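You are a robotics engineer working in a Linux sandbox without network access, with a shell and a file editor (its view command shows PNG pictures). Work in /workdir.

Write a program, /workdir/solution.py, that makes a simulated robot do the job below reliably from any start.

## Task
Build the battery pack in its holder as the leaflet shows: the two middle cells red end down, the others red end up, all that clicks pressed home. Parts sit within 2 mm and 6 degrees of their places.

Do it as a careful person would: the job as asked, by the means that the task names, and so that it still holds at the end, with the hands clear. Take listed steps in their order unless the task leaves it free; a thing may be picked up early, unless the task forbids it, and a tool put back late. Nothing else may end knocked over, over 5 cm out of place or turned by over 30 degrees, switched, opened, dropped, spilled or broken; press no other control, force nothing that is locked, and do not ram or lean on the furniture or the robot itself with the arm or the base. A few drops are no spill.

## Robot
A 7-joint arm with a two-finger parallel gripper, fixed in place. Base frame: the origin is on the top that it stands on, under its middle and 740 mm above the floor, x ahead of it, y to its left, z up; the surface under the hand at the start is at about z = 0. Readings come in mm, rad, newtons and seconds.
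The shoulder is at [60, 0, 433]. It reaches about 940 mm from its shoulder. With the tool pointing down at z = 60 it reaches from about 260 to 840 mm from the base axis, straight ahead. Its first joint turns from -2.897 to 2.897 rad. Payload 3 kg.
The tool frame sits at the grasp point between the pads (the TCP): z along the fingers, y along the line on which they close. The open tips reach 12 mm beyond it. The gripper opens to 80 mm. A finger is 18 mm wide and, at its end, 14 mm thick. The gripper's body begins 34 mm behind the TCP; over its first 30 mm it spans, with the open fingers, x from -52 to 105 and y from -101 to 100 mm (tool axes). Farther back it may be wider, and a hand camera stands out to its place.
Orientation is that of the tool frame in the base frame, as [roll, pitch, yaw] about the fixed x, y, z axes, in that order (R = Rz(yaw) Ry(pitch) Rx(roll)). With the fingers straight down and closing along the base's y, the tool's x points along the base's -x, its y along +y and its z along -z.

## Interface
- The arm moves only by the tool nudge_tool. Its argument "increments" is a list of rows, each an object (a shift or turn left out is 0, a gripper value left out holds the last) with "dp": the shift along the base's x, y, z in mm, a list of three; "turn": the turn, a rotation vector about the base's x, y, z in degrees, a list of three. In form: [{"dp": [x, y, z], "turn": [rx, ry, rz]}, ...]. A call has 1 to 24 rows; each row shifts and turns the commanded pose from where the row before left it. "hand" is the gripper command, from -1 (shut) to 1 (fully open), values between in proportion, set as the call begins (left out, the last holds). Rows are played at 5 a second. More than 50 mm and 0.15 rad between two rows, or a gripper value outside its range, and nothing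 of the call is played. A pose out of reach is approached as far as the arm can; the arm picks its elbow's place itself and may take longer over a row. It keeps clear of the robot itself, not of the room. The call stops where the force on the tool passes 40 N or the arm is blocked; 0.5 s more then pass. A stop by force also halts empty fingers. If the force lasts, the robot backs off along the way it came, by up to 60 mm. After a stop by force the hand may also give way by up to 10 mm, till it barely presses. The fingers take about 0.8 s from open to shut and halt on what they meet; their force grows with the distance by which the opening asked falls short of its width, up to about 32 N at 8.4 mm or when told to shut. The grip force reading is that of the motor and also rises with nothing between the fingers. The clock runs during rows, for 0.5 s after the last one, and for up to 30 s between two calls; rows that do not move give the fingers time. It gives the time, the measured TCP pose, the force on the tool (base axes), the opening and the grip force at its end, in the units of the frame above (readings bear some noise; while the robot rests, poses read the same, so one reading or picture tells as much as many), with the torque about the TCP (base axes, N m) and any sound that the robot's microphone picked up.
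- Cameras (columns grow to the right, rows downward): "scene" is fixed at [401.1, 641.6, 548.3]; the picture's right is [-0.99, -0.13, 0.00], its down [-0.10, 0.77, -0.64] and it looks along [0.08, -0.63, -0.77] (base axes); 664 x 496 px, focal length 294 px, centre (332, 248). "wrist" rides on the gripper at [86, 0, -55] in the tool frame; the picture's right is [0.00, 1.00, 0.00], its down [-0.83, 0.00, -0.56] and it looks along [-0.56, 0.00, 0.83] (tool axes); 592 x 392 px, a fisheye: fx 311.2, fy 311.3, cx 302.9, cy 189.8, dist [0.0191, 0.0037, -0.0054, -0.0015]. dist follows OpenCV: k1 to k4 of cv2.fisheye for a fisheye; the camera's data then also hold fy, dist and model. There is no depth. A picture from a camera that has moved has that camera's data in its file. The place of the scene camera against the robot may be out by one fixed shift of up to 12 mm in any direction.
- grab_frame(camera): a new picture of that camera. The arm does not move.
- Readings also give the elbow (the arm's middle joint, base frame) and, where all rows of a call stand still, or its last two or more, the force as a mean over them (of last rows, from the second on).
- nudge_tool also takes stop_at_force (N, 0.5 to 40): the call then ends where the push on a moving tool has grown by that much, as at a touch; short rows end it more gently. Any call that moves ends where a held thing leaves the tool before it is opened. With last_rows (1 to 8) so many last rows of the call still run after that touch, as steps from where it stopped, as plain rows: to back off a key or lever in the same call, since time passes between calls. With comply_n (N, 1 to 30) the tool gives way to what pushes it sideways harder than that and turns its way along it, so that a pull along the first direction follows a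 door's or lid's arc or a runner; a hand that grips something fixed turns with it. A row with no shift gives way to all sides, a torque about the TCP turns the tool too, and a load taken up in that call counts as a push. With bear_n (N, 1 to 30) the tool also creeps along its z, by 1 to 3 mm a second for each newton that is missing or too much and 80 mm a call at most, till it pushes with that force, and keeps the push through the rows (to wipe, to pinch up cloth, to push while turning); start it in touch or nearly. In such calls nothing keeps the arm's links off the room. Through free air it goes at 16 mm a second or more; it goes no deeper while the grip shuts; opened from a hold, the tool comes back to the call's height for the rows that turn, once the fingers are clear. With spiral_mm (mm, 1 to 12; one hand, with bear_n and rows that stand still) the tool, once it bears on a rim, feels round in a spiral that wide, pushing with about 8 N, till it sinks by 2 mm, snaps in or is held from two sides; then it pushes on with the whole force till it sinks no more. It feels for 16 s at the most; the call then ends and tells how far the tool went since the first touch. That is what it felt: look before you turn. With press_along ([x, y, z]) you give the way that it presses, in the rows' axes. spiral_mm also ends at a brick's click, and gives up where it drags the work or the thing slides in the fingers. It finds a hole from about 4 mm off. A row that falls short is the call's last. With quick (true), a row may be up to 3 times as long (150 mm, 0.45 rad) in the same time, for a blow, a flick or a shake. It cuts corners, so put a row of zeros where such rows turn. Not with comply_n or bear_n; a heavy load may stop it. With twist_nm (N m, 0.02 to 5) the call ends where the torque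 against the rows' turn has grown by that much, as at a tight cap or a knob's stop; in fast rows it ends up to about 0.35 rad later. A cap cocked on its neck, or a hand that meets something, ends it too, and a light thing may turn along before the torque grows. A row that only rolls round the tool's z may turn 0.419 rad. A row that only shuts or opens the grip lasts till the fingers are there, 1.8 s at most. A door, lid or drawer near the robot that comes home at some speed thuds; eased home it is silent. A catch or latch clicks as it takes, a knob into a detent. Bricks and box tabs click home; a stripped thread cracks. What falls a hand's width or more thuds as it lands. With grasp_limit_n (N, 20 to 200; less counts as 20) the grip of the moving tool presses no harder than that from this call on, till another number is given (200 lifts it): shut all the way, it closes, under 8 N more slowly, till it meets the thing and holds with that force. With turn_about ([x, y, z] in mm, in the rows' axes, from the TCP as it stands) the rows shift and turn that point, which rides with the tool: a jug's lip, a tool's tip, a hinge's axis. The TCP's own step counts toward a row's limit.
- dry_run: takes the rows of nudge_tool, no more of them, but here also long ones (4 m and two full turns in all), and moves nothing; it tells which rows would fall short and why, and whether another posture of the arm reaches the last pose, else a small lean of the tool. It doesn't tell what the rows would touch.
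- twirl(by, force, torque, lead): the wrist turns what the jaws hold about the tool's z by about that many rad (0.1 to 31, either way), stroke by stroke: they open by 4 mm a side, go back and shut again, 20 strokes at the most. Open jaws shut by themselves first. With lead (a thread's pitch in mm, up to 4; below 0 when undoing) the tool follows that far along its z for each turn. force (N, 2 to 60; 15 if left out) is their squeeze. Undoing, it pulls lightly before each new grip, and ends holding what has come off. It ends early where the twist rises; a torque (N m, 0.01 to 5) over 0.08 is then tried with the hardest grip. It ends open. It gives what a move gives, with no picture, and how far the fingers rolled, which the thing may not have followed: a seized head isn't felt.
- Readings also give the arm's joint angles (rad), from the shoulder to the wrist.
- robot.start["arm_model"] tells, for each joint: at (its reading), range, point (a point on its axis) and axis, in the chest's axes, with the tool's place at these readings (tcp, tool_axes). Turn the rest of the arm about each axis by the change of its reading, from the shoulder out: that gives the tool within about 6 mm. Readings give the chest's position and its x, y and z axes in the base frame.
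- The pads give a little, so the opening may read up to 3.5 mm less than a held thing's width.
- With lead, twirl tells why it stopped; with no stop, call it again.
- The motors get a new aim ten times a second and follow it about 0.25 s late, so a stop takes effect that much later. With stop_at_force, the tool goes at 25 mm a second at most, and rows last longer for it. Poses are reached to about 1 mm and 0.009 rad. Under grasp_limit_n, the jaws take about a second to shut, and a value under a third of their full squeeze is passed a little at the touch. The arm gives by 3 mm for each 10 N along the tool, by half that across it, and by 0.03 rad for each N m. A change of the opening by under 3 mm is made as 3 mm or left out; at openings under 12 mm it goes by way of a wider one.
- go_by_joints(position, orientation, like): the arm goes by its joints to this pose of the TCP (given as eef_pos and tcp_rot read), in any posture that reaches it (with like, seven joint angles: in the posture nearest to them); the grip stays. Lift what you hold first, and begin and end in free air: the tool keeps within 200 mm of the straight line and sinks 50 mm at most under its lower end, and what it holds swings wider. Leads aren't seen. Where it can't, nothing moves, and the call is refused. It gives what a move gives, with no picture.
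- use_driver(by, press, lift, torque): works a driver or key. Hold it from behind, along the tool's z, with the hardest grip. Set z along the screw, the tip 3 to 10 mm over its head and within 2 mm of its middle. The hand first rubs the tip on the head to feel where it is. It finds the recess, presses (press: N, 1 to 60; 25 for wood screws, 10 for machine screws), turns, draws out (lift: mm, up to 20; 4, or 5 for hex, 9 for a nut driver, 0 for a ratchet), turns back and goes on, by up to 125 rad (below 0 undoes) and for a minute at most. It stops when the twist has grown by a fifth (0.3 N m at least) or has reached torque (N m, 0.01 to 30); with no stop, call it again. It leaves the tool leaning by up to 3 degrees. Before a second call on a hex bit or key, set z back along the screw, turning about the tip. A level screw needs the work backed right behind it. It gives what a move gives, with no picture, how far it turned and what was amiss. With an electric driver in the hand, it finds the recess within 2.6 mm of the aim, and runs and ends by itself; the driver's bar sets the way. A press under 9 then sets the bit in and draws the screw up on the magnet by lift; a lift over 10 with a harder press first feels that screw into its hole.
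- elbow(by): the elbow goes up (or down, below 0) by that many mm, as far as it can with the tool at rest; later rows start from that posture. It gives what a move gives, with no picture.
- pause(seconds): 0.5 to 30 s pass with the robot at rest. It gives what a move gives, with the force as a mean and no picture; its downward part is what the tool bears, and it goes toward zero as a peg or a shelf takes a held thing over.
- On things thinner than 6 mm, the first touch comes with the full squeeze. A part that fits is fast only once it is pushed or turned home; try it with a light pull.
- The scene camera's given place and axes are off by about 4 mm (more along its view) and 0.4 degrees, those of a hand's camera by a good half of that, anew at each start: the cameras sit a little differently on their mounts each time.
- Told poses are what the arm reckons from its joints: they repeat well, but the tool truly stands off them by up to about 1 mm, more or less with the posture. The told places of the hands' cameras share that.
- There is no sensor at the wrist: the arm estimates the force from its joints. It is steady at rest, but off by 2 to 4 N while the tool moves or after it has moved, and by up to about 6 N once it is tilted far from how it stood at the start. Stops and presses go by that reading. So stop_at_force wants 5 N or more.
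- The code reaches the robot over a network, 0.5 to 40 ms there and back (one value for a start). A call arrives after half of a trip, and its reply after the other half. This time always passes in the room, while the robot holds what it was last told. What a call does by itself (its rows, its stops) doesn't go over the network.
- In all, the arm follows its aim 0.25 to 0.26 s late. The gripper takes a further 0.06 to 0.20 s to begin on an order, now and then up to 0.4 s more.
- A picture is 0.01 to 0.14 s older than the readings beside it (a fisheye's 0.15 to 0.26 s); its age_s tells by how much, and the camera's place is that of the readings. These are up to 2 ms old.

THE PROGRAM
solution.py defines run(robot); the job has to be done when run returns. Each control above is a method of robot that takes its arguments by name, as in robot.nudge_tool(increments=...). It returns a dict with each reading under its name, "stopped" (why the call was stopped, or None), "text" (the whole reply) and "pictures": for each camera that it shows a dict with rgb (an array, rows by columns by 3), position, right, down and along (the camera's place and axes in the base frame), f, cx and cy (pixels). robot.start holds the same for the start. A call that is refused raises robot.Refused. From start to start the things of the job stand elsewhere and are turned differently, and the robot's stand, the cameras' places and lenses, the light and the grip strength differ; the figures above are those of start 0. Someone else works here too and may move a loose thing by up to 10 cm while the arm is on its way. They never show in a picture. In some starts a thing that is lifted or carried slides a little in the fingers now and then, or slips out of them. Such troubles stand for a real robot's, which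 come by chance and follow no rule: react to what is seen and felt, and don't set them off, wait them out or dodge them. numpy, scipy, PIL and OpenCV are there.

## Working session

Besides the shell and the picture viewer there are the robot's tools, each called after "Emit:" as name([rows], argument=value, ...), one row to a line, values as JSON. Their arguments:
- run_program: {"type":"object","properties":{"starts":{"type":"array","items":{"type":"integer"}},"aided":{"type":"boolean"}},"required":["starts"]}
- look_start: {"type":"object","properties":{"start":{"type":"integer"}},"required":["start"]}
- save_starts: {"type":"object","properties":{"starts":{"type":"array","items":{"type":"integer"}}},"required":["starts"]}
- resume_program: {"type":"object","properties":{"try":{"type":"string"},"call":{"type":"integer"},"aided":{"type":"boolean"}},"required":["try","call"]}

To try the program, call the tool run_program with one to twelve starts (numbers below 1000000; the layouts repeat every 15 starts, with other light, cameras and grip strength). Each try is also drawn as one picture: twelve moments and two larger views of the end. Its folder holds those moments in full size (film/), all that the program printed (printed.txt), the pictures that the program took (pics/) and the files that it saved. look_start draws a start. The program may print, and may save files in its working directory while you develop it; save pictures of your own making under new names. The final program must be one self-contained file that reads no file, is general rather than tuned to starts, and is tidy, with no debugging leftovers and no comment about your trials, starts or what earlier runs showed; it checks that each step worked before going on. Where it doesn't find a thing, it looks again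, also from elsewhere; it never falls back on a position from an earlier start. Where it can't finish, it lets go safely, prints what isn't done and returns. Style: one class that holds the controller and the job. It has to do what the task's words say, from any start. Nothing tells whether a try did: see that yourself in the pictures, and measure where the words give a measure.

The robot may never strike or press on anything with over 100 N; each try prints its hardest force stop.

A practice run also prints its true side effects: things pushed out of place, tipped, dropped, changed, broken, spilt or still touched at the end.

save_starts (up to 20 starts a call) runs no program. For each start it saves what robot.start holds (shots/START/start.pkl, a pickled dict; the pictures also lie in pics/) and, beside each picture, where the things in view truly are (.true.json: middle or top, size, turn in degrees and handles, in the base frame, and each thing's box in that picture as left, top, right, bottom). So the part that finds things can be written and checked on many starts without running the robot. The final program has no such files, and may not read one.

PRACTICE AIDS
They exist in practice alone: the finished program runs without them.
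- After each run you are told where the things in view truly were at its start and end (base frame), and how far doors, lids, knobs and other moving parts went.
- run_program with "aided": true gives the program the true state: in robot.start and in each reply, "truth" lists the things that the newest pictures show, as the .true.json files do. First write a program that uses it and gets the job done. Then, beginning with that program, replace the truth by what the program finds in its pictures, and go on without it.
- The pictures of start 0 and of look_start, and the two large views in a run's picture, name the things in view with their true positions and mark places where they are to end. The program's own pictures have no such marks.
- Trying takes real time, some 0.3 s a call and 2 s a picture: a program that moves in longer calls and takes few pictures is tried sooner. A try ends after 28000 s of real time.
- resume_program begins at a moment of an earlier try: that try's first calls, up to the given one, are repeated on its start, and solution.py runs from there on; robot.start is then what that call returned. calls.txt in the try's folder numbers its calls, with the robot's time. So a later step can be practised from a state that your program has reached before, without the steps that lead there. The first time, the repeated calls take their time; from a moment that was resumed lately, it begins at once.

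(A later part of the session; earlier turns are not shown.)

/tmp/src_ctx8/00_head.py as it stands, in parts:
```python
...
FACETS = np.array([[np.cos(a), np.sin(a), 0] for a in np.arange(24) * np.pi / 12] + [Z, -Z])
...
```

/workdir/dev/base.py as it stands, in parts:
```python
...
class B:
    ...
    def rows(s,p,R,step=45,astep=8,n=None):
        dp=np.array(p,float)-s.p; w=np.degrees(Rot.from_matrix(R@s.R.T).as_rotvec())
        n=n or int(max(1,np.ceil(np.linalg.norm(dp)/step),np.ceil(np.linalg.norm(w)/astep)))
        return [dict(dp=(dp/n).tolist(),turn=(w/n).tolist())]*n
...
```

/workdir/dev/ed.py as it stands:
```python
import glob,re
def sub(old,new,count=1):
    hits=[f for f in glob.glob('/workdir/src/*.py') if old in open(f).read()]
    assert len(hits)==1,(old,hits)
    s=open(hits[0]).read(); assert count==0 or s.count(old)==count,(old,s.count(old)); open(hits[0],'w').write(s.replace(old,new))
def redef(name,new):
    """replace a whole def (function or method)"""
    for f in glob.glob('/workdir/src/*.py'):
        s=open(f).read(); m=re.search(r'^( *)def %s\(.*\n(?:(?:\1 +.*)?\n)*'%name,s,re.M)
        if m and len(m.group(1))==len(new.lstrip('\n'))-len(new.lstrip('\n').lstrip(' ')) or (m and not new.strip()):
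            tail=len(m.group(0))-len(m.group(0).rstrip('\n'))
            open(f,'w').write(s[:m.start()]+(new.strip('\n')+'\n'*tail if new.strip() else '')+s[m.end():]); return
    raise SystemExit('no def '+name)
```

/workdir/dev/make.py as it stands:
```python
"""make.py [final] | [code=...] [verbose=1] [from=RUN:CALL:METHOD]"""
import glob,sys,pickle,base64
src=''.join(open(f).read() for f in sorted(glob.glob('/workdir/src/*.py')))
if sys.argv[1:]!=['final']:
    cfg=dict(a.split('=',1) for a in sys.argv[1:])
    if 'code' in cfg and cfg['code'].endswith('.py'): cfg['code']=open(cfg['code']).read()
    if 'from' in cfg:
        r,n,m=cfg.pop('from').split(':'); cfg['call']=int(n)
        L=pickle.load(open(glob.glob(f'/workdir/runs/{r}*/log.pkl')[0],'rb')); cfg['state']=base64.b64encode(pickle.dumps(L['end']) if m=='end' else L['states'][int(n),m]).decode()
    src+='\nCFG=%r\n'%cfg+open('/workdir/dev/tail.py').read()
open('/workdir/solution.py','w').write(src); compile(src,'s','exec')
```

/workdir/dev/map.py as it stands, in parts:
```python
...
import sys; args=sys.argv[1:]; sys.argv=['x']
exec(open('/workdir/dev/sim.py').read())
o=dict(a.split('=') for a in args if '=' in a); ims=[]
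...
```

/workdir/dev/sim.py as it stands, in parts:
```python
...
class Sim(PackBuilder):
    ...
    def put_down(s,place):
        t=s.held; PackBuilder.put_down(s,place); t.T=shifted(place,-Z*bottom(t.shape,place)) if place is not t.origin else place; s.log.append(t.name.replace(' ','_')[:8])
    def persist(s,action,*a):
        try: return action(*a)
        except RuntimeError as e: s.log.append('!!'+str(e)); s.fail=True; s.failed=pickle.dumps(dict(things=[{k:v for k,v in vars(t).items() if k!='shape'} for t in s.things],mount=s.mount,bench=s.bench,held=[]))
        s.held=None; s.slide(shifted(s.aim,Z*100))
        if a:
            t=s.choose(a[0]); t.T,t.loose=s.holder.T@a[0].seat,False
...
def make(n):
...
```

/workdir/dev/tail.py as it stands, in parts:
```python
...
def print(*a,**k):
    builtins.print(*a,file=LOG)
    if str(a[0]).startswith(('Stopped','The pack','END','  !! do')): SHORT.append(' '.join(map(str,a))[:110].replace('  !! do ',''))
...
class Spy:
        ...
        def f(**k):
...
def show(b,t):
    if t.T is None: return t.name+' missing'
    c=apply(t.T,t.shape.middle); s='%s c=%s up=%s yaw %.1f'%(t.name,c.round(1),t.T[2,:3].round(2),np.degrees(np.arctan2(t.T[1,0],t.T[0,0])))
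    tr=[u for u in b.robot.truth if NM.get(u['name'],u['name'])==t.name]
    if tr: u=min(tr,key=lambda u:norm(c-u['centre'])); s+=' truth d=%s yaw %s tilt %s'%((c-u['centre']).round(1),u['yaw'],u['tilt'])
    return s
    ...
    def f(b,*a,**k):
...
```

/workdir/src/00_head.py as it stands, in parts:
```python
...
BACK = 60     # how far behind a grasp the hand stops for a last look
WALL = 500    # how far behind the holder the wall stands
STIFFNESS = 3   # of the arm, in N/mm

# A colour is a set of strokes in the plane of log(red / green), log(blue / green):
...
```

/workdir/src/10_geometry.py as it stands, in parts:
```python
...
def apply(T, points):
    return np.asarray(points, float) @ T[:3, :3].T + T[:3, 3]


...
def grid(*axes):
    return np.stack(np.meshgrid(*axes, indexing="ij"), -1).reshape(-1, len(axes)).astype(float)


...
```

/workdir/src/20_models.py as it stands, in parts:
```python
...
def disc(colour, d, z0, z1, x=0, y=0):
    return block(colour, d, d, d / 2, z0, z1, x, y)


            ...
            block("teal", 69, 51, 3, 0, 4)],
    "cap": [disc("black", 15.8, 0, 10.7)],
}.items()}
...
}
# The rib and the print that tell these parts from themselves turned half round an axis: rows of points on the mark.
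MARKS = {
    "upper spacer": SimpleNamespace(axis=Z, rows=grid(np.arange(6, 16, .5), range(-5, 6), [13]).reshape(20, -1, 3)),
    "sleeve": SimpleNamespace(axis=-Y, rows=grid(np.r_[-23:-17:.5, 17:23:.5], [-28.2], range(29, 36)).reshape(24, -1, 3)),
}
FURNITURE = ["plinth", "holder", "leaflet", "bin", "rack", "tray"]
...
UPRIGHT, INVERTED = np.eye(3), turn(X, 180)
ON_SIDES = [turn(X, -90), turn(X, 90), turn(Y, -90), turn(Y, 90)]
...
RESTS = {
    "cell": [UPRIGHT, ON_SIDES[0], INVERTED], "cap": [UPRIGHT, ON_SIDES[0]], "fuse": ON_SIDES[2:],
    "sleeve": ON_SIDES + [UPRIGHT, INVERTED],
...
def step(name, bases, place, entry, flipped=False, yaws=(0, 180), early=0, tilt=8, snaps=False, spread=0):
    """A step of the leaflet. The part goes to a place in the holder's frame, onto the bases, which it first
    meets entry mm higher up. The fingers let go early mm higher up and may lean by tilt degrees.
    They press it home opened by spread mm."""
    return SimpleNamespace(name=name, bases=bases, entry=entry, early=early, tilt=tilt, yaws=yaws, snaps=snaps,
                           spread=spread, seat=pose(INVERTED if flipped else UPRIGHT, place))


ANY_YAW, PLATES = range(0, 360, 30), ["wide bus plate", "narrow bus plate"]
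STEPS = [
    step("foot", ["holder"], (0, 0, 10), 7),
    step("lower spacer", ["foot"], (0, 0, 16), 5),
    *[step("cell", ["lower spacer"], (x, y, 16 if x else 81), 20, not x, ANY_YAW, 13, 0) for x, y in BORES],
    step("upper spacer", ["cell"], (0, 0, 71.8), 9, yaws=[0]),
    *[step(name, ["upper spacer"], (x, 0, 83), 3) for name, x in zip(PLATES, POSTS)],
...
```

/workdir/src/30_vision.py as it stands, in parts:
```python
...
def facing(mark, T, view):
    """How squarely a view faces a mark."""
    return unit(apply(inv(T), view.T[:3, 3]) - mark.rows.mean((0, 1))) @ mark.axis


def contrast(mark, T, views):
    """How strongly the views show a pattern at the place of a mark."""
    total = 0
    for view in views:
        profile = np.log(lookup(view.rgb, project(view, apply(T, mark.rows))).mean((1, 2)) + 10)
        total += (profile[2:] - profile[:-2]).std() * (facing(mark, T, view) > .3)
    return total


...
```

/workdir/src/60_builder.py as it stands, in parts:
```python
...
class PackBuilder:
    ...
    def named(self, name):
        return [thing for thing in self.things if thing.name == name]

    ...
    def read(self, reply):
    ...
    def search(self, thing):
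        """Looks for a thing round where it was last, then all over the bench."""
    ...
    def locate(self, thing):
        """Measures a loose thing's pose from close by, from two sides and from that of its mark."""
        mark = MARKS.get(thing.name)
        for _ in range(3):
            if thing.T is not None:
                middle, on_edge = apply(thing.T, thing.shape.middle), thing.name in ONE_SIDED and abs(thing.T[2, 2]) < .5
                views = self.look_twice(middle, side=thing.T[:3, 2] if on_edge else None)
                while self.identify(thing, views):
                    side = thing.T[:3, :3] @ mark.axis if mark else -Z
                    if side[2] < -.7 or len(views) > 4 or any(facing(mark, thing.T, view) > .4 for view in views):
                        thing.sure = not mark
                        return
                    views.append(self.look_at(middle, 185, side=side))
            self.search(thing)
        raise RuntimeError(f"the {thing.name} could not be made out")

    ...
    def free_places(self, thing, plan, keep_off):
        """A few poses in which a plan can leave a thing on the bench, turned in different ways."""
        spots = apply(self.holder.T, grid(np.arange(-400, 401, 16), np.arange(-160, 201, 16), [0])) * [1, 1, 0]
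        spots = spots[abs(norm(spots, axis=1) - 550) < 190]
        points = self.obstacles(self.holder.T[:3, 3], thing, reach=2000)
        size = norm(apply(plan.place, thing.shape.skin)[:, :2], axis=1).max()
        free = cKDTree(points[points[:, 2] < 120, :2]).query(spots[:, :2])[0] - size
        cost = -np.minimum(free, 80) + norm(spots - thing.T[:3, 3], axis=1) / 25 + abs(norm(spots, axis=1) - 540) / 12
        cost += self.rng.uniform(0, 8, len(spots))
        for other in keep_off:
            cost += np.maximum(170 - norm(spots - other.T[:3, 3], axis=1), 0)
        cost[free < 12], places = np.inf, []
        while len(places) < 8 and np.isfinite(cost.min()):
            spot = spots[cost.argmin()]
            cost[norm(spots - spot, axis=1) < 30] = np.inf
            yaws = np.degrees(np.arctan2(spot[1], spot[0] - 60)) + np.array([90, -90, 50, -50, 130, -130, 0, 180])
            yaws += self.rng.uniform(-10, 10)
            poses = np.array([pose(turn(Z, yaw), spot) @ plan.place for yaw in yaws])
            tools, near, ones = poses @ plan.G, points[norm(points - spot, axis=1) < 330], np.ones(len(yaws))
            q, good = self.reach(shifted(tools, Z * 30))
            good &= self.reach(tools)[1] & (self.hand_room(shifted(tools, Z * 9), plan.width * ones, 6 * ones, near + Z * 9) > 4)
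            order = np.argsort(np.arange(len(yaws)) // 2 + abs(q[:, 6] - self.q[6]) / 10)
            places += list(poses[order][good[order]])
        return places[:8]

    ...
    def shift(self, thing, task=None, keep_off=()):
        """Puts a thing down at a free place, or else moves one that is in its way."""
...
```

```bash
cd /workdir; cat > /tmp/e.py <<'E'
exec(open('/workdir/dev/ed.py').read())
sub('"cap": [disc("black", 15.8, 0, 10.7)],','"cap": [disc("black", 15.8, 0, 10.7), disc(None, 10.4, 0, 8)],')
sub('''# The rib and the print that tell these parts from themselves turned half round an axis: rows of points on the mark.
MARKS = {
    "upper spacer": SimpleNamespace(axis=Z, rows=grid(np.arange(6, 16, .5), range(-5, 6), [13]).reshape(20, -1, 3)),
    "sleeve": SimpleNamespace(axis=-Y, rows=grid(np.r_[-23:-17:.5, 17:23:.5], [-28.2], range(29, 36)).reshape(24, -1, 3)),
}''','''# The rib, print and hollow that tell these parts from themselves turned half round an axis:
# the way that the mark faces, that axis, and rows of points across the mark.
MARKS = {name: SimpleNamespace(faces=faces, axis=axis, rows=rows) for name, faces, axis, rows in [
    ("upper spacer", Z, Z, grid(np.arange(6, 16, .5), range(-5, 6), [13]).reshape(20, -1, 3)),
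    ("sleeve", -Y, Y, grid(np.r_[-23:-17:.5, 17:23:.5], [-28.2], range(29, 36)).reshape(24, -1, 3)),
    ("cap", -Z, X, np.arange(2, 7, .5)[:, None, None] * FACETS[:24]),
]}''')
sub('"cell": [UPRIGHT, ON_SIDES[0], INVERTED], "cap": [UPRIGHT, ON_SIDES[0]], "fuse": ON_SIDES[2:],','"cell": [UPRIGHT, ON_SIDES[0], INVERTED], "cap": [UPRIGHT, ON_SIDES[0], INVERTED], "fuse": ON_SIDES[2:],')
sub('mark.rows.mean((0, 1))) @ mark.axis','mark.rows.mean((0, 1))) @ mark.faces')
sub('''    """How strongly the views show a pattern at the place of a mark."""''','''    """How strongly the views show a pattern at the place of a mark; below 0 where they show a plain face."""''')
sub('total += (profile[2:] - profile[:-2]).std() * (facing','total += ((profile[2:] - profile[:-2]).std() - .06) * (facing')
sub('side = thing.T[:3, :3] @ mark.axis if mark else -Z','side = thing.T[:3, :3] @ mark.faces if mark else -Z')
sub('''        spots = apply(self.holder.T, grid(np.arange(-400, 401, 16), np.arange(-160, 201, 16), [0])) * [1, 1, 0]
        spots = spots[abs(norm(spots, axis=1) - 550) < 190]
''','''        spots = apply(self.holder.T, grid(np.arange(-400, 401, 16), np.arange(-160, 201, 16), [0])) * [1, 1, 0]
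        spots = spots[abs(norm(spots, axis=1) - 550) < 190]
''')
sub('''        cost += self.rng.uniform(0, 8, len(spots))
''','''        to_edge = apply(inv(self.holder.T), spots)[:, 1] + EDGE
        cost += self.rng.uniform(0, 8, len(spots)) + .6 * np.maximum(190 - to_edge, 0)
''')
sub('''WALL = 500    # how far behind the holder the wall stands
''','''WALL = 500    # how far behind the holder the wall stands
EDGE = 235    # how far in front of it the bench ends
''')
E
python /tmp/e.py; sed -i 's/s.log.append(t.name.replace(" "," ")//' dev/sim.py; python - <<'E'
s=open('/workdir/dev/sim.py').read()
s=s.replace("s.log.append(t.name.replace(' ','_')[:8])","s.log.append(t.name.replace(' ','_')[:3]+'%+.0f'%(apply(inv(s.holder.T),apply(place,t.shape.middle))[1]/10))")
open('/workdir/dev/sim.py','w').write(s)
E
cat dev/par.sh; T=560 dev/par.sh dev/sim.py "0 1 2 3 4 5 6" "7 8 9 10 11 13 14"
```

```text
#!/bin/bash
# par.sh script "args1" "args2"
export OMP_NUM_THREADS=1 OPENBLAS_NUM_THREADS=1
timeout ${T:-500} python $1 $2 > /tmp/o1 2>&1 & timeout ${T:-500} python $1 $3 > /tmp/o2 2>&1; wait; cat /tmp/o1 /tmp/o2 | cut -c1-${W:-330}
0 lifts 27 90s boa+18 cel-10 cel-8 cel-11 cel-8 cel+13 fus+14 fus+14 sle+14
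1 lifts 30 95s boa+14 cel-13 cel+16 cel-11 cel+16 cel+16 cel+18 cel+16 upp+16 fus-8 sle+14 sle+14
2 lifts 27 77s low+8 cel+13 cel+11 cel+11 cel+13 cel+13 upp+13 boa+19 sle-5
3 lifts 28 75s fus-6 boa+2 cel-13 cel-11 cel-13 cel-10 cel+19 fus-3 sle-6 sle-6
4 lifts 26 88s cel-11 cel-10 cel-16 cel-10 nar-2 fus-3 sle-5 cap-3
5 lifts 30 93s low+14 fus-11 cel-2 cel+3 cel+11 cel+14 SHORT[ 357. -280.   85.] cel+14 SHORT[ 357. -280.   85.] upp+11 wid+11 fus+14 ind+14 sle+10
7 lifts 29 96s fus+18 boa+18 low-5 cel+11 cel+11 cel+11 cel+11 cel+13 cel+13 upp-5 sle+14 TIGHT(-4,1)
8 lifts 29 87s boa+16 cel-0 cel-2 cel+13 cel+16 cel+16 cel+16 cel+3 fus+13 sle-6 sle-5 SHORT[ 476. -207.   19.] SHORT[ 476. -208.   14.] SHORT[ 476. -208.   14.]
9 lifts 28 80s fus-0 cel-10 cel-6 cel-14 cel-6 wid-10 nar-8 fus-8 sle+8 sle+8
10 lifts 27 75s cel-0 cel+2 cel-2 cel+2 cel+16 ins+10 fus+19 sle+11 lid-0
11 lifts 28 90s foo+11 cel+11 cel+14 cel+13 cel+14 cel+16 cel+14 upp+14 fus+11 sle+3
13 lifts 30 104s fus+16 boa+18 foo-5 cel-13 cel-5 cel-11 cel-5 cel+19 cel+19 cel+19 fus-5 sle-3
```

```bash
cd /workdir; sed -i 's/+ .6 \* np.maximum(190 - to_edge, 0)/+ .0 * np.maximum(190 - to_edge, 0)/' src/60_builder.py; T=570 dev/par.sh dev/sim.py "0 1 2 3 4 5" "7 8 9 10 11 13";  sed -i 's/+ .0 \* np.maximum(190 - to_edge, 0)/+ .6 * np.maximum(190 - to_edge, 0)/' src/60_builder.py
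```

```text
0 lifts 26 78s boa+18 cel-16 cel-16 cel-14 cel-16 cel-16 fus-16 sle-16
1 lifts 30 103s boa-8 cel-16 cel-16 cel-16 cel-16 cel+16 cel+18 cel+16 upp+16 fus-14 sle-16 sle-16
2 lifts 27 75s low-16 cel-16 cel-16 cel-16 cel-14 cel-16 upp-16 boa-16 sle-14
3 lifts 27 61s fus-8 boa-16 cel-14 cel-14 cel-13 cel-14 cel-13 sle-14 sle-14
4 lifts 26 79s cel-16 cel-14 cel-16 cel-16 nar-16 fus-14 sle-14 cap-11
5 lifts 30 95s low+14 fus-16 cel-14 cel+2 cel+11 cel+14 cel+13 upp+11 wid+11 fus-16 ind+14 sle+8
7 lifts 28 83s fus+18 boa+18 low-16 cel-16 cel-16 cel-16 cel-16 cel-16 upp-16 sle-16 TIGHT(-4,1)
8 lifts 29 96s boa-16 cel-16 cel+16 cel+2 cel+18 cel+16 cel+16 cel+18 fus-14 sle-14 sle-16 SHORT[ 476. -207.   19.] SHORT[ 476. -208.   14.] SHORT[ 476. -208.   14.]
9 lifts 28 77s fus-16 cel-16 cel-16 cel-16 cel-14 wid-16 nar-16 lid-16 sle-16 sle-16
10 lifts 27 62s cel-0 cel-0 cel-16 cel-11 cel+16 ins-16 fus-16 sle+11 lid-16
11 lifts 29 88s foo+11 cel-16 cel-14 cel-13 cel-14 cel+14 cel+14 upp-16 fus+14 fus+14 sle+10
13 lifts 30 110s fus-16 boa-16 foo-6 cel-16 cel+11 cel-16 cel+13 cel+19 cel+19 cel+19 fus-16 sle-16
```

```bash
cd /workdir; cat > /tmp/s.py <<'E'
import sys; A=sys.argv; sys.argv=['x']
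exec(open('/workdir/dev/sim.py').read())
import traceback
class Lg(list):
    def append(s,x):
        if x[:5] in('TIGHT','SHORT'): print(x,[f.name for f in traceback.extract_stack()][2:-1],b.tcp[:3,3].round(),b.q.round(2),b.opening,b.held and b.held.name)
for n in map(int,A[1:]):
    b=make(n); b.log=Lg(); b.persist(b.uncover)
    for task in STEPS: b.persist(b.do,task)
E
T=500 dev/par.sh /tmp/s.py "7 5" "8"; cat src/40_arm.py
```

```text
TIGHT(-4,1) ['do', 'pick', 'pick', 'travel', '<genexpr>', 'swing', 'call'] [ 404. -220.   71.] [-0.29  0.6  -0.03  2.49 -1.94  0.89 -0.05] 68.00000000000001 None
SHORT[ 357. -280.   85.] ['do', 'shift', 'put_down', 'put_down', 'back_off', 'slide', '<genexpr>', 'call'] [ 357. -282.   41.] [-0.79  0.65 -0.01  2.36 -2.05  0.31 -3.44] 29.35 None
SHORT[ 357. -280.   85.] ['do', 'pick', 'pick', 'grip', 'grip', 'call'] [ 357. -280.   85.] [-0.79  0.51 -0.03  2.45 -1.92  0.28 -3.59] 29.35 None
SHORT[ 476. -207.   19.] ['do', 'pick', 'pick', 'slide', '<genexpr>', 'call'] [ 477. -204.   44.] [-0.42  0.69 -0.09  2.34 -0.68  0.11  2.01] 27.800000000000004 None
SHORT[ 476. -208.   14.] ['do', 'pick', 'pick', 'slide', '<genexpr>', 'call'] [ 476. -207.   19.] [-0.41  0.77 -0.12  2.3  -0.71  0.07  2.03] 27.800000000000004 None
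SHORT[ 476. -208.   14.] ['do', 'pick', 'pick', 'pinch', 'grip', 'grip', 'call'] [ 476. -208.   14.] [-0.4   0.78 -0.12  2.29 -0.71  0.06  2.03] 27.800000000000004 None


# ---------------------------------------------------------------- kinematics

def make_arm(start):
    model, chest = start["arm_model"], pose(np.transpose(start["chest axes"]), start["chest position"])
    axes = unit(np.array(model["axis"]) @ chest[:3, :3].T)
    home = chest @ pose(Rotation.from_matrix(np.transpose(model["tool_axes"])).as_matrix(), model["tcp"])
    low, high = np.transpose(model["range"]) + [[.06], [-.05]]
    low[3] = .52
    return SimpleNamespace(at=np.array(model["at"]), low=low, high=high, points=apply(chest, model["point"]),
                           axes=axes, cross=np.cross(np.eye(3), axes[:, None]), home=home)


def forward(arm, q):
    """For rows of joint angles: the tool's poses, and a point on each joint's axis and its direction."""
    T, points, axes = np.tile(np.eye(4), (len(q), 1, 1)), [], []
    for point, axis, K, a in zip(arm.points, arm.axes, arm.cross, (q - arm.at).T[:, :, None, None]):
        points.append(T[:, :3, :3] @ point + T[:, :3, 3])
        axes.append(T[:, :3, :3] @ axis)
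        T[:, :3, :3] = T[:, :3, :3] @ (np.eye(3) + np.sin(a) * K + (1 - np.cos(a)) * (K @ K))
        T[:, :3, 3] = points[-1] - T[:, :3, :3] @ point
    return T @ arm.home, np.stack(points, 1), np.stack(axes, 1)


def inverse(arm, poses, seed=None):
    """Joint angles for poses of the tool, with the elbow up, and whether they reach them."""
    middle = (arm.low[6] + arm.high[6]) / 2
    if seed is None:
        q = np.tile([0, .5, 0, 2, 0, .7, 0], (len(poses), 1))
        q[:, 0] = np.arctan2(poses[:, 1, 3], poses[:, 0, 3] - arm.points[0, 0])
        q[:, 6] = q[:, 0] - np.arctan2(-poses[:, 0, 1], poses[:, 1, 1])
    else:
        q = np.broadcast_to(seed, (len(poses), 7))
    ease, endless, rounds = np.array([1, 1, .35, 1, 1, 1, 1]), np.array([0] * 6 + [99]), 40 if seed is None else 14
    for k in range(rounds):
        T, points, axes = forward(arm, q)
        error = np.hstack([(poses - T)[:, :3, 3] / 300, np.cross(T[:, :3, :3], poses[:, :3, :3], axis=1).sum(2) / 2])
        J = np.concatenate([np.cross(axes, T[:, None, :3, 3] - points) / 300, axes], 2).transpose(0, 2, 1) * ease
        wish = -q * [0, 0, .5, 0, .05, 0, 0] * (k < rounds - 14)
        rest = np.linalg.solve(J @ J.transpose(0, 2, 1) + 1e-3 * np.eye(6), error[..., None] - J @ wish[..., None])
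        step = ((J.transpose(0, 2, 1) @ rest)[..., 0] + wish) * ease
        q = np.clip(q + step / np.maximum(1, abs(step).max(1, keepdims=True) / .3), arm.low - endless, arm.high + endless)
    if seed is None:
        q[:, 6] = (q[:, 6] - middle + np.pi) % (2 * np.pi) - np.pi + middle
    reached = (norm(error, axis=1) < .003) & ((T * poses)[:, :3, :3].sum((1, 2)) > 2)
    spare = np.minimum(q - arm.low, arm.high - q).min(1)
    return np.clip(q, arm.low, arm.high), reached & (spare > (.04 if seed is None else -1e-6))


def tool_turn(heading, tilt=0):
    """The fingers down and the camera looking along a heading; a tilt swings the fingers that way."""
    return turn(Z, heading) @ turn(Y, -tilt) @ np.diag([-1., 1, -1])
```

```bash
cd /workdir; cat > /tmp/code.py <<'E'
b.persist(b.find_holder); b.persist(b.survey)
cap=b.named('cap')[0]
up=STEPS[-1]; down=step('cap',['lid'],(0,0,127),4.5,True,ANY_YAW)
def go(task):
    b.search(cap); b.locate(cap); print('CAP',show(b,cap)); b.shift(cap,task)
for task in (down,down,up,up,down,up):
    b.persist(go,task)
b.search(cap); b.locate(cap); print('CAP',show(b,cap))
E
python dev/make.py code=/tmp/code.py cap=500 secs=1500
```

```text
(no output)
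```

Emit:
run_program(starts=[75,76,80,82,84,85], aided=true)

```text
start 75: the program ran to its end; ended at 507 s after 291 calls; force stops 0; side effects: none; picture: runs/034_start75/film.png
truly, at the start (base frame, mm): pack foot middle [352.0, 339.0, 6.0], turned -97.0 degrees; lower cell spacer middle [408.0, 38.0, 10.0], turned 15.0 degrees; lithium cell middle [862.0, 174.0, 33.0], turned -168.0 degrees; lithium cell middle [786.0, -3.0, 33.0], turned 28.0 degrees; lithium cell middle [777.0, 173.0, 37.0], turned 146.0 degrees; lithium cell middle [615.0, 65.0, 33.0], turned 169.0 degrees; lithium cell middle [432.0, 339.0, 33.0], turned 39.0 degrees; lithium cell middle [747.0, 43.0, 33.0], turned -130.0 degrees; upper cell spacer middle [131.0, 317.0, 7.0], turned -93.0 degrees; wide bus plate middle [573.0, 369.0, 8.0], turned -78.0 degrees; narrow bus plate middle [488.0, 106.0, 8.0], turned 104.0 degrees; insulating plate middle [814.0, 277.0, 18.0], turned 174.0 degrees; protection board middle [472.0, 197.0, 14.0], turned 32.0 degrees; red fuse middle [566.0, 278.0, 3.0], turned 165.0 degrees; charge indicator middle [704.0, 35.0, 7.0], turned -36.0 degrees; pack sleeve middle [225.0, 161.0, 28.0], turned 151.0 degrees
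truly, at the end (base frame, mm): pack foot middle [352.0, 339.0, 6.0], turned -97.0 degrees; lower cell spacer middle [408.0, 38.0, 10.0], turned 15.0 degrees; lithium cell middle [862.0, 174.0, 33.0], turned -168.0 degrees; lithium cell middle [786.0, -3.0, 33.0], turned 28.0 degrees; lithium cell middle [777.0, 173.0, 37.0], turned 146.0 degrees; lithium cell middle [615.0, 65.0, 33.0], turned 169.0 degrees; lithium cell middle [432.0, 339.0, 33.0], turned 39.0 degrees; lithium cell middle [747.0, 43.0, 33.0], turned -130.0 degrees; upper cell spacer middle [131.0, 317.0, 7.0], turned -93.0 degrees; wide bus plate middle [573.0, 369.0, 8.0], turned -78.0 degrees; narrow bus plate middle [488.0, 106.0, 8.0], turned 104.0 degrees; insulating plate middle [814.0, 277.0, 18.0], turned 174.0 degrees; protection board middle [472.0, 197.0, 14.0], turned 32.0 degrees; red fuse middle [566.0, 278.0, 3.0], turned 165.0 degrees; charge indicator middle [704.0, 35.0, 7.0], turned -36.0 degrees; pack sleeve middle [225.0, 161.0, 28.0], turned 151.0 degrees
END calls 291 real 763 wait 383 sim 507

start 76: the program ran to its end; ended at 486 s after 290 calls; force stops 0; side effects: none; picture: runs/034_start76/film.png
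truly, at the start (base frame, mm): pack foot middle [628.0, -116.0, 6.0], turned 77.0 degrees; lower cell spacer middle [725.0, 196.0, 10.0], turned 10.0 degrees; lithium cell middle [236.0, 83.0, 37.0], turned 47.0 degrees; lithium cell middle [271.0, 254.0, 33.0], turned 156.0 degrees; lithium cell middle [282.0, 97.0, 37.0], turned -17.0 degrees; lithium cell middle [267.0, 146.0, 37.0], turned -7.0 degrees; lithium cell middle [423.0, -80.0, 33.0], turned -41.0 degrees; lithium cell middle [467.0, 173.0, 33.0], turned 16.0 degrees; upper cell spacer middle [877.0, 122.0, 7.0], turned -14.0 degrees; wide bus plate middle [512.0, -116.0, 8.0], turned -157.0 degrees; narrow bus plate middle [797.0, -28.0, 8.0], turned -49.0 degrees; insulating plate middle [225.0, -3.0, 18.0], turned -1.0 degrees; protection board middle [468.0, 59.0, 21.0], turned 170.0 degrees; red fuse middle [587.0, -13.0, 3.0], turned -18.0 degrees; charge indicator middle [393.0, 267.0, 7.0], turned 112.0 degrees; pack sleeve middle [567.0, 174.0, 28.0], turned -39.0 degrees
truly, at the end (base frame, mm): pack foot middle [628.0, -116.0, 6.0], turned 77.0 degrees; lower cell spacer middle [725.0, 196.0, 10.0], turned 10.0 degrees; lithium cell middle [236.0, 83.0, 37.0], turned 47.0 degrees; lithium cell middle [271.0, 254.0, 33.0], turned 156.0 degrees; lithium cell middle [282.0, 97.0, 37.0], turned -17.0 degrees; lithium cell middle [267.0, 146.0, 37.0], turned -7.0 degrees; lithium cell middle [423.0, -80.0, 33.0], turned -41.0 degrees; lithium cell middle [467.0, 173.0, 33.0], turned 16.0 degrees; upper cell spacer middle [877.0, 122.0, 7.0], turned -14.0 degrees; wide bus plate middle [512.0, -116.0, 8.0], turned -157.0 degrees; narrow bus plate middle [797.0, -28.0, 8.0], turned -49.0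 degrees; insulating plate middle [225.0, -3.0, 18.0], turned -1.0 degrees; protection board middle [468.0, 59.0, 21.0], turned 170.0 degrees; red fuse middle [587.0, -13.0, 3.0], turned -18.0 degrees; charge indicator middle [393.0, 267.0, 7.0], turned 112.0 degrees; pack sleeve middle [567.0, 174.0, 28.0], turned -39.0 degrees
END calls 290 real 729 wait 377 sim 486

start 80: the program ran to its end; ended at 474 s after 285 calls; force stops 0; side effects: none; picture: runs/034_start80/film.png
truly, at the start (base frame, mm): pack foot middle [680.0, -171.0, 6.0], turned 169.0 degrees; lower cell spacer middle [413.0, -155.0, 10.0], turned -54.0 degrees; lithium cell middle [761.0, -466.0, 33.0], turned -99.0 degrees; lithium cell middle [499.0, -453.0, 33.0], turned -106.0 degrees; lithium cell middle [647.0, -313.0, 33.0], turned 130.0 degrees; lithium cell middle [549.0, -530.0, 33.0], turned -129.0 degrees; lithium cell middle [581.0, -196.0, 33.0], turned 107.0 degrees; lithium cell middle [383.0, -267.0, 33.0], turned -73.0 degrees; upper cell spacer middle [283.0, 95.0, 7.0], turned 139.0 degrees; wide bus plate middle [231.0, -140.0, 8.0], turned -46.0 degrees; narrow bus plate middle [539.0, -88.0, 8.0], turned 18.0 degrees; insulating plate middle [815.0, -351.0, 18.0], turned 135.0 degrees; protection board middle [465.0, -357.0, 5.0], turned 16.0 degrees; red fuse middle [468.0, -226.0, 13.0], turned 113.0 degrees; charge indicator middle [658.0, -553.0, 7.0], turned 179.0 degrees; pack sleeve middle [272.0, -58.0, 28.0], turned 155.0 degrees
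truly, at the end (base frame, mm): pack foot middle [680.0, -171.0, 6.0], turned 169.0 degrees; lower cell spacer middle [413.0, -155.0, 10.0], turned -54.0 degrees; lithium cell middle [761.0, -466.0, 33.0], turned -99.0 degrees; lithium cell middle [499.0, -453.0, 33.0], turned -106.0 degrees; lithium cell middle [647.0, -313.0, 33.0], turned 130.0 degrees; lithium cell middle [549.0, -530.0, 33.0], turned -129.0 degrees; lithium cell middle [581.0, -196.0, 33.0], turned 107.0 degrees; lithium cell middle [383.0, -267.0, 33.0], turned -73.0 degrees; upper cell spacer middle [283.0, 95.0, 7.0], turned 139.0 degrees; wide bus plate middle [231.0, -140.0, 8.0], turned -46.0 degrees; narrow bus plate middle [539.0, -88.0, 8.0], turned 18.0 degrees; insulating plate middle [815.0, -351.0, 18.0], turned 135.0 degrees; protection board middle [465.0, -357.0, 5.0], turned 16.0 degrees; red fuse middle [468.0, -226.0, 13.0], turned 113.0 degrees; pack sleeve middle [272.0, -58.0, 28.0], turned 155.0 degrees; pack lid middle [443.0, -19.0, 16.0], turned 62.0 degrees
END calls 285 real 712 wait 377 sim 474

start 82: the program ran to its end; ended at 468 s after 275 calls; force stops 0; side effects: none; picture: runs/034_start82/film.png
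truly, at the start (base frame, mm): pack foot middle [550.0, 51.0, 6.0], turned -93.0 degrees; lower cell spacer middle [242.0, 16.0, 10.0], turned -53.0 degrees; lithium cell middle [818.0, -131.0, 33.0], turned -51.0 degrees; lithium cell middle [907.0, -96.0, 33.0], turned 129.0 degrees; lithium cell middle [707.0, -160.0, 37.0], turned 140.0 degrees; lithium cell middle [701.0, -212.0, 37.0], turned 150.0 degrees; lithium cell middle [542.0, -239.0, 33.0], turned -124.0 degrees; lithium cell middle [738.0, -284.0, 33.0], turned 61.0 degrees; upper cell spacer middle [137.0, -205.0, 7.0], turned 50.0 degrees; wide bus plate middle [439.0, -194.0, 8.0], turned 114.0 degrees; narrow bus plate middle [442.0, 45.0, 8.0], turned -46.0 degrees; insulating plate middle [809.0, -40.0, 18.0], turned -180.0 degrees; protection board middle [579.0, 39.0, 16.0], turned -169.0 degrees; red fuse middle [551.0, -145.0, 13.0], turned -93.0 degrees; charge indicator middle [452.0, -47.0, 7.0], turned 103.0 degrees; pack sleeve middle [260.0, -154.0, 28.0], turned -174.0 degrees
truly, at the end (base frame, mm): pack foot middle [550.0, 51.0, 6.0], turned -93.0 degrees; lower cell spacer middle [242.0, 16.0, 10.0], turned -53.0 degrees; lithium cell middle [542.0, -239.0, 33.0], turned -124.0 degrees; lithium cell middle [738.0, -284.0, 33.0], turned 61.0 degrees; upper cell spacer middle [137.0, -205.0, 7.0], turned 50.0 degrees; wide bus plate middle [439.0, -194.0, 8.0], turned 114.0 degrees; narrow bus plate middle [442.0, 45.0, 8.0], turned -46.0 degrees; red fuse middle [551.0, -145.0, 13.0], turned -93.0 degrees; charge indicator middle [452.0, -47.0, 7.0], turned 103.0 degrees; pack sleeve middle [260.0, -154.0, 28.0], turned -174.0 degrees; pack lid middle [253.0, -256.0,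 16.0], turned 164.0 degrees; dust cap middle [374.0, -282.0, 6.0], turned 31.0 degrees; leaflet middle [590.0, -439.0, 133.0], turned -173.0 degrees; cell board middle [704.0, -186.0, 8.0], turned 174.0 degrees
END calls 275 real 705 wait 369 sim 467

start 84: the program ran to its end; ended at 519 s after 307 calls; force stops 0; side effects: none; picture: runs/034_start84/film.png
truly, at the start (base frame, mm): pack foot middle [442.0, 72.0, 6.0], turned -66.0 degrees; lower cell spacer middle [372.0, -34.0, 10.0], turned 16.0 degrees; lithium cell middle [695.0, -423.0, 33.0], turned -12.0 degrees; lithium cell middle [585.0, -573.0, 33.0], turned -150.0 degrees; lithium cell middle [594.0, -293.0, 33.0], turned -153.0 degrees; lithium cell middle [480.0, -396.0, 33.0], turned -74.0 degrees; lithium cell middle [511.0, -145.0, 33.0], turned 24.0 degrees; lithium cell middle [433.0, -320.0, 33.0], turned 35.0 degrees; upper cell spacer middle [284.0, 108.0, 7.0], turned -45.0 degrees; wide bus plate middle [247.0, -65.0, 8.0], turned 26.0 degrees; narrow bus plate middle [182.0, -34.0, 8.0], turned 142.0 degrees; insulating plate middle [774.0, -280.0, 18.0], turned 127.0 degrees; protection board middle [589.0, -154.0, 5.0], turned -54.0 degrees; red fuse middle [517.0, -264.0, 13.0], turned -89.0 degrees; charge indicator middle [381.0, -249.0, 7.0], turned -163.0 degrees; pack sleeve middle [317.0, -153.0, 28.0], turned -113.0 degrees
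truly, at the end (base frame, mm): pack foot middle [442.0, 72.0, 6.0], turned -66.0 degrees; lower cell spacer middle [372.0, -34.0, 10.0], turned 16.0 degrees; lithium cell middle [695.0, -423.0, 33.0], turned -12.0 degrees; lithium cell middle [594.0, -293.0, 33.0], turned -153.0 degrees; lithium cell middle [480.0, -396.0, 33.0], turned -74.0 degrees; lithium cell middle [511.0, -145.0, 33.0], turned 24.0 degrees; lithium cell middle [433.0, -320.0, 33.0], turned 35.0 degrees; upper cell spacer middle [284.0, 108.0, 7.0], turned -45.0 degrees; wide bus plate middle [247.0, -65.0, 8.0], turned 26.0 degrees; narrow bus plate middle [182.0, -34.0, 8.0], turned 142.0 degrees; insulating plate middle [774.0, -280.0, 18.0], turned 127.0 degrees; protection board middle [589.0, -154.0, 5.0], turned -54.0 degrees; red fuse middle [517.0, -264.0, 13.0], turned -89.0 degrees; charge indicator middle [381.0, -249.0, 7.0], turned -163.0 degrees; pack sleeve middle [317.0, -153.0, 28.0], turned -113.0 degrees; pack lid middle [451.0, -87.0, 16.0], turned 139.0 degrees
END calls 307 real 790 wait 415 sim 519

start 85: the program ran to its end; ended at 434 s after 265 calls; force stops 0; side effects: none; picture: runs/034_start85/film.png
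truly, at the start (base frame, mm): pack foot middle [334.0, -330.0, 6.0], turned -136.0 degrees; lower cell spacer middle [579.0, -423.0, 10.0], turned -23.0 degrees; lithium cell middle [296.0, -105.0, 37.0], turned -4.0 degrees; lithium cell middle [372.0, 55.0, 33.0], turned 130.0 degrees; lithium cell middle [336.0, -132.0, 37.0], turned -68.0 degrees; lithium cell middle [365.0, -89.0, 37.0], turned -58.0 degrees; lithium cell middle [225.0, -309.0, 33.0], turned -139.0 degrees; lithium cell middle [558.0, -267.0, 33.0], turned 128.0 degrees; upper cell spacer middle [451.0, -512.0, 7.0], turned 45.0 degrees; wide bus plate middle [466.0, -175.0, 8.0], turned 28.0 degrees; narrow bus plate middle [599.0, -334.0, 8.0], turned 48.0 degrees; insulating plate middle [154.0, -138.0, 18.0], turned -43.0 degrees; protection board middle [330.0, -414.0, 5.0], turned -19.0 degrees; red fuse middle [383.0, -10.0, 3.0], turned 73.0 degrees; charge indicator middle [491.0, -407.0, 7.0], turned -128.0 degrees; pack sleeve middle [721.0, -378.0, 28.0], turned -141.0 degrees
truly, at the end (base frame, mm): pack foot middle [334.0, -330.0, 6.0], turned -136.0 degrees; lower cell spacer middle [579.0, -423.0, 10.0], turned -23.0 degrees; lithium cell middle [296.0, -105.0, 37.0], turned -4.0 degrees; lithium cell middle [372.0, 55.0, 33.0], turned 130.0 degrees; lithium cell middle [336.0, -132.0, 37.0], turned -68.0 degrees; lithium cell middle [365.0, -89.0, 37.0], turned -58.0 degrees; lithium cell middle [225.0, -309.0, 33.0], turned -139.0 degrees; lithium cell middle [558.0, -267.0, 33.0], turned 128.0 degrees; upper cell spacer middle [451.0, -512.0, 7.0], turned 45.0 degrees; wide bus plate middle [466.0, -175.0, 8.0], turned 28.0 degrees; narrow bus plate middle [599.0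, -334.0, 8.0], turned 48.0 degrees; insulating plate middle [154.0, -138.0, 18.0], turned -43.0 degrees; protection board middle [330.0, -414.0, 5.0], turned -19.0 degrees; red fuse middle [383.0, -10.0, 3.0], turned 73.0 degrees; charge indicator middle [491.0, -407.0, 7.0], turned -128.0 degrees; pack sleeve middle [721.0, -378.0, 28.0], turned -141.0 degrees
END calls 265 real 645 wait 349 sim 434
```

```bash
cd /workdir; for s in 75 76 80 82 84 85; do echo == $s; grep "^CAP\|!! \|plan_shift" runs/034_start$s/log.txt | cut -c1-140; done
```

```text
== 75
CAP cap c=[286.6 263.6   5.5] up=[-0. -0.  1.] yaw -90.1
  plan_shift@79 w 16 gap 6 tcp(part) [ 0. -0. 14.] tilt 0 cam +0 -> [534.  35.   0.] up [ 0. -0.  1.] [23s]
  !! pick the fingers missed the cap
CAP cap c=[233.3 240.3   5.5] up=[-0. -0.  1.] yaw -90.1
  plan_shift@105 w 16 gap 6 tcp(part) [-1.2  0.7 16. ] tilt 8 cam -8 -> [518.  35.   0.] up [-0. -0.  1.] [23s]
CAP cap c=[517.7  36.1   5.5] up=[0. 0. 1.] yaw -90.0
  plan_shift@140 w 16 gap 6 tcp(part) [-0. -0. 14.] tilt 0 cam -0 -> [534.  35.   0.] up [-0. -0.  1.] [22s]
CAP cap c=[533.9  34.8   5.5] up=[0. 0. 1.] yaw -90.1
  plan_shift@169 w 16 gap 6 tcp(part) [ 0. -0. 14.] tilt 0 cam -0 -> [534.  35.   0.] up [ 0. -0.  1.] [10s]
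CAP cap c=[534.2  35.5   5.5] up=[0. 0. 1.] yaw -90.1
  plan_shift@198 w 16 gap 6 tcp(part) [ 0. -0. 14.] tilt 0 cam -0 -> [534.  35.   0.] up [ 0. -0.  1.] [11s]
CAP cap c=[534.2  35.2   5.5] up=[-0. -0.  1.] yaw 180.0
  plan_shift@227 w 16 gap 6 tcp(part) [ 0.  0. 14.] tilt 0 cam -0 -> [534.  35.   0.] up [0. 0. 1.] [17s]
CAP cap c=[533.9  35.4   5.5] up=[-0. -0.  1.] yaw 179.9
  plan_shift@256 w 16 gap 6 tcp(part) [ 0.  0. 14.] tilt 0 cam -0 -> [518.  19.   0.] up [0. 0. 1.] [4s]
CAP cap c=[518.4  20.6   5.5] up=[-0.  0.  1.] yaw -90.1
== 76
CAP cap c=[423.5 136.4   5.3] up=[ 0. -0.  1.] yaw -90.1
  plan_shift@80 w 16 gap 6 tcp(part) [ 0.  -0.  13.5] tilt 0 cam +0 -> [404. 199.   0.] up [ 0. -0.  1.] [19s]
CAP cap c=[403.7 200.3   5.3] up=[ 0. -0.  1.] yaw 107.7
  plan_shift@115 w 16 gap 6 tcp(part) [ 0.  0. 14.] tilt 0 cam +0 -> [404. 199.   0.] up [0. 0. 1.] [28s]
CAP cap c=[405.5 198.7   5.3] up=[ 0. -0.  1.] yaw -90.0
  plan_shift@149 w 16 gap 6 tcp(part) [ 0. -0. 14.] tilt 0 cam +0 -> [372. 215.   0.] up [ 0. -0.  1.] [12s]
CAP cap c=[373.3 215.2   5.3] up=[0. 0. 1.] yaw -62.4
  plan_shift@184 w 16 gap 6 tcp(part) [ 0. -0. 14.] tilt 0 cam +0 -> [404. 167.   0.] up [ 0. -0.  1.] [6s]
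CAP cap c=[403.9 167.3   5.3] up=[-0.  0.  1.] yaw -90.4
  plan_shift@218 w 16 gap 6 tcp(part) [-0. -0. 14.] tilt 0 cam -0 -> [404. 199.   0.] up [-0. -0.  1.] [20s]
CAP cap c=[404.4 198.5   5.3] up=[0. 0. 1.] yaw -11.7
  plan_shift@255 w 16 gap 6 tcp(part) [-0. -0. 14.] tilt 0 cam -0 -> [404. 199.   0.] up [-0. -0.  1.] [9s]
CAP cap c=[404.  199.3   5.3] up=[0. 0. 1.] yaw -69.8
== 80
CAP cap c=[ 579.6 -141.4    5.3] up=[-0. -0.  1.] yaw 179.8
  plan_shift@76 w 16 gap 6 tcp(part) [ 2.  -2.  15.8] tilt 15 cam -15 -> [ 436. -296.    0.] up [ 0. -0.  1.] [20s]
CAP cap c=[ 438.5 -296.7    5.3] up=[-0.  0.  1.] yaw 179.9
  plan_shift@108 w 16 gap 6 tcp(part) [-0.4  1.4 16. ] tilt 7 cam +7 -> [ 301. -228.    0.] up [ 0. -0.  1.] [21s]
CAP cap c=[ 299.5 -229.4    5.3] up=[ 0. -0.  1.] yaw -90.2
  plan_shift@145 w 16 gap 6 tcp(part) [-0. -0. 14.] tilt 0 cam -0 -> [ 312. -217.    0.] up [-0. -0.  1.] [4s]
CAP cap c=[ 312.1 -218.1    5.4] up=[-0.  0.  1.] yaw 179.9
  plan_shift@182 w 16 gap 6 tcp(part) [ 0. -0. 14.] tilt 0 cam -0 -> [ 301. -228.    0.] up [ 0. -0.  1.] [6s]
CAP cap c=[ 301.4 -228.8    5.3] up=[-0. -0.  1.] yaw -90.2
  plan_shift@216 w 16 gap 6 tcp(part) [-0. -0. 14.] tilt 0 cam +0 -> [ 301. -228.    0.] up [-0. -0.  1.] [16s]
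CAP cap c=[ 300.3 -228.6    5.3] up=[-0. -0.  1.] yaw 179.9
  plan_shift@249 w 16 gap 6 tcp(part) [ 0. -0. 14.] tilt 0 cam -0 -> [ 301. -228.    0.] up [ 0. -0.  1.] [6s]
CAP cap c=[ 300.  -229.7    5.4] up=[0. 0. 1.] yaw 179.8
== 82
CAP cap c=[ 411.2 -123.7    5.3] up=[-0. -0.  1.] yaw 179.8
  plan_shift@77 w 16 gap 6 tcp(part) [ 0. -0. 14.] tilt 0 cam -0 -> [ 374. -105.    0.] up [ 0. -0.  1.] [19s]
CAP cap c=[ 375.5 -104.8    5.4] up=[-0. -0.  1.] yaw -0.2
  plan_shift@109 w 16 gap 6 tcp(part) [-0.  0. 14.] tilt 0 cam +0 -> [ 374. -105.    0.] up [-0.  0.  1.] [19s]
CAP cap c=[ 374.4 -105.3    5.3] up=[0. 0. 1.] yaw -0.0
  plan_shift@141 w 16 gap 6 tcp(part) [-0.  0. 14.] tilt 0 cam -0 -> [ 374. -105.    0.] up [-0.  0.  1.] 
CAP cap c=[ 375.  -104.4    5.4] up=[-0.  0.  1.] yaw -90.1
  plan_shift@175 w 16 gap 6 tcp(part) [-0. -0. 14.] tilt 0 cam -0 -> [ 375. -281.    0.] up [-0. -0.  1.] [10s]
CAP cap c=[ 374.9 -282.9    5.3] up=[-0.  0.  1.] yaw 179.9
  plan_shift@210 w 16 gap 6 tcp(part) [ 0. -0. 14.] tilt 0 cam -0 -> [ 375. -281.    0.] up [ 0. -0.  1.] [16s]
CAP cap c=[ 376.5 -282.3    5.3] up=[-0.  0.  1.] yaw -90.2
  plan_shift@242 w 16 gap 6 tcp(part) [-0. -0. 14.] tilt 0 cam -0 -> [ 375. -281.    0.] up [-0. -0.  1.] [11s]
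CAP cap c=[ 374.  -282.6    5.3] up=[-0.  0.  1.] yaw 179.9
== 84
CAP cap c=[ 532.9 -371.5    5.5] up=[-0. -0.  1.] yaw -90.1
  plan_shift@76 w 16 gap 6 tcp(part) [-2.   2.  15.8] tilt 15 cam +15 -> [ 414. -183.    0.] up [-0.  0.  1.] [13s]
CAP cap c=[ 410.7 -184.     5.5] up=[-0.  0.  1.] yaw -90.1
  plan_shift@110 w 16 gap 6 tcp(part) [-0. -0. 14.] tilt 0 cam -0 -> [ 414. -183.    0.] up [-0. -0.  1.] [30s]
CAP cap c=[ 414.6 -183.6    5.5] up=[-0. -0.  1.] yaw 179.9
  plan_shift@144 w 16 gap 6 tcp(part) [ 0. -0. 14.] tilt 0 cam -0 -> [ 414. -183.    0.] up [ 0. -0.  1.] [13s]
CAP cap c=[ 414.7 -183.5    5.4] up=[0. 0. 1.] yaw -90.1
  plan_shift@180 w 16 gap 6 tcp(part) [-0. -0. 14.] tilt 0 cam -0 -> [ 414. -183.    0.] up [-0. -0.  1.] [11s]
  !! pick the cap slipped out of the fingers
CAP cap c=[ 413.9 -183.2    5.5] up=[-0. -0.  1.] yaw -90.1
  plan_shift@205 w 16 gap 6 tcp(part) [-0. -0. 14.] tilt 0 cam +0 -> [ 414. -183.    0.] up [-0. -0.  1.] [13s]
CAP cap c=[ 413.7 -184.1    5.5] up=[-0. -0.  1.] yaw 179.9
  plan_shift@239 w 16 gap 6 tcp(part) [ 0. -0. 14.] tilt 0 cam -0 -> [ 414. -183.    0.] up [ 0. -0.  1.] [27s]
CAP cap c=[ 413.8 -183.4    5.5] up=[-0. -0.  1.] yaw 179.9
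  plan_shift@274 w 16 gap 6 tcp(part) [-0.  0. 14.] tilt 0 cam +0 -> [ 414. -183.    0.] up [-0.  0.  1.] [6s]
CAP cap c=[ 413.2 -183.1    5.5] up=[-0.  0.  1.] yaw -90.1
== 85
CAP cap c=[ 527.4 -226.2    5.4] up=[-0.  0.  1.] yaw -90.1
  plan_shift@80 w 16 gap 6 tcp(part) [-1.4 -2.4 15.8] tilt 15 cam -15 -> [ 541. -166.    0.] up [-0. -0.  1.] [8s]
CAP cap c=[ 540.7 -166.     5.5] up=[0. 0. 1.] yaw -0.0
  plan_shift@111 w 16 gap 6 tcp(part) [-0. -0. 14.] tilt 0 cam -0 -> [ 631. -234.    0.] up [-0. -0.  1.] [12s]
CAP cap c=[ 630.9 -234.6    5.5] up=[-0.  0.  1.] yaw -90.1
  plan_shift@140 w 16 gap 6 tcp(part) [ 0. -0. 14.] tilt 0 cam -0 -> [ 643. -245.    0.] up [ 0. -0.  1.] [7s]
CAP cap c=[ 642.8 -245.7    5.5] up=[-0.  0.  1.] yaw 180.0
  plan_shift@171 w 16 gap 6 tcp(part) [ 0.  0. 14.] tilt 0 cam -0 -> [ 631. -234.    0.] up [0. 0. 1.] [9s]
CAP cap c=[ 632.1 -234.9    5.5] up=[-0.  0.  1.] yaw -90.1
  plan_shift@202 w 16 gap 6 tcp(part) [ 0. -0. 14.] tilt 0 cam -0 -> [ 631. -234.    0.] up [ 0. -0.  1.] [13s]
CAP cap c=[ 631.3 -234.8    5.5] up=[-0.  0.  1.] yaw 179.9
  plan_shift@233 w 16 gap 6 tcp(part) [ 0.  0. 14.] tilt 0 cam -0 -> [ 563. -189.    0.] up [0. 0. 1.] [6s]
CAP cap c=[ 563.7 -190.1    5.5] up=[-0.  0.  1.] yaw 179.9
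```

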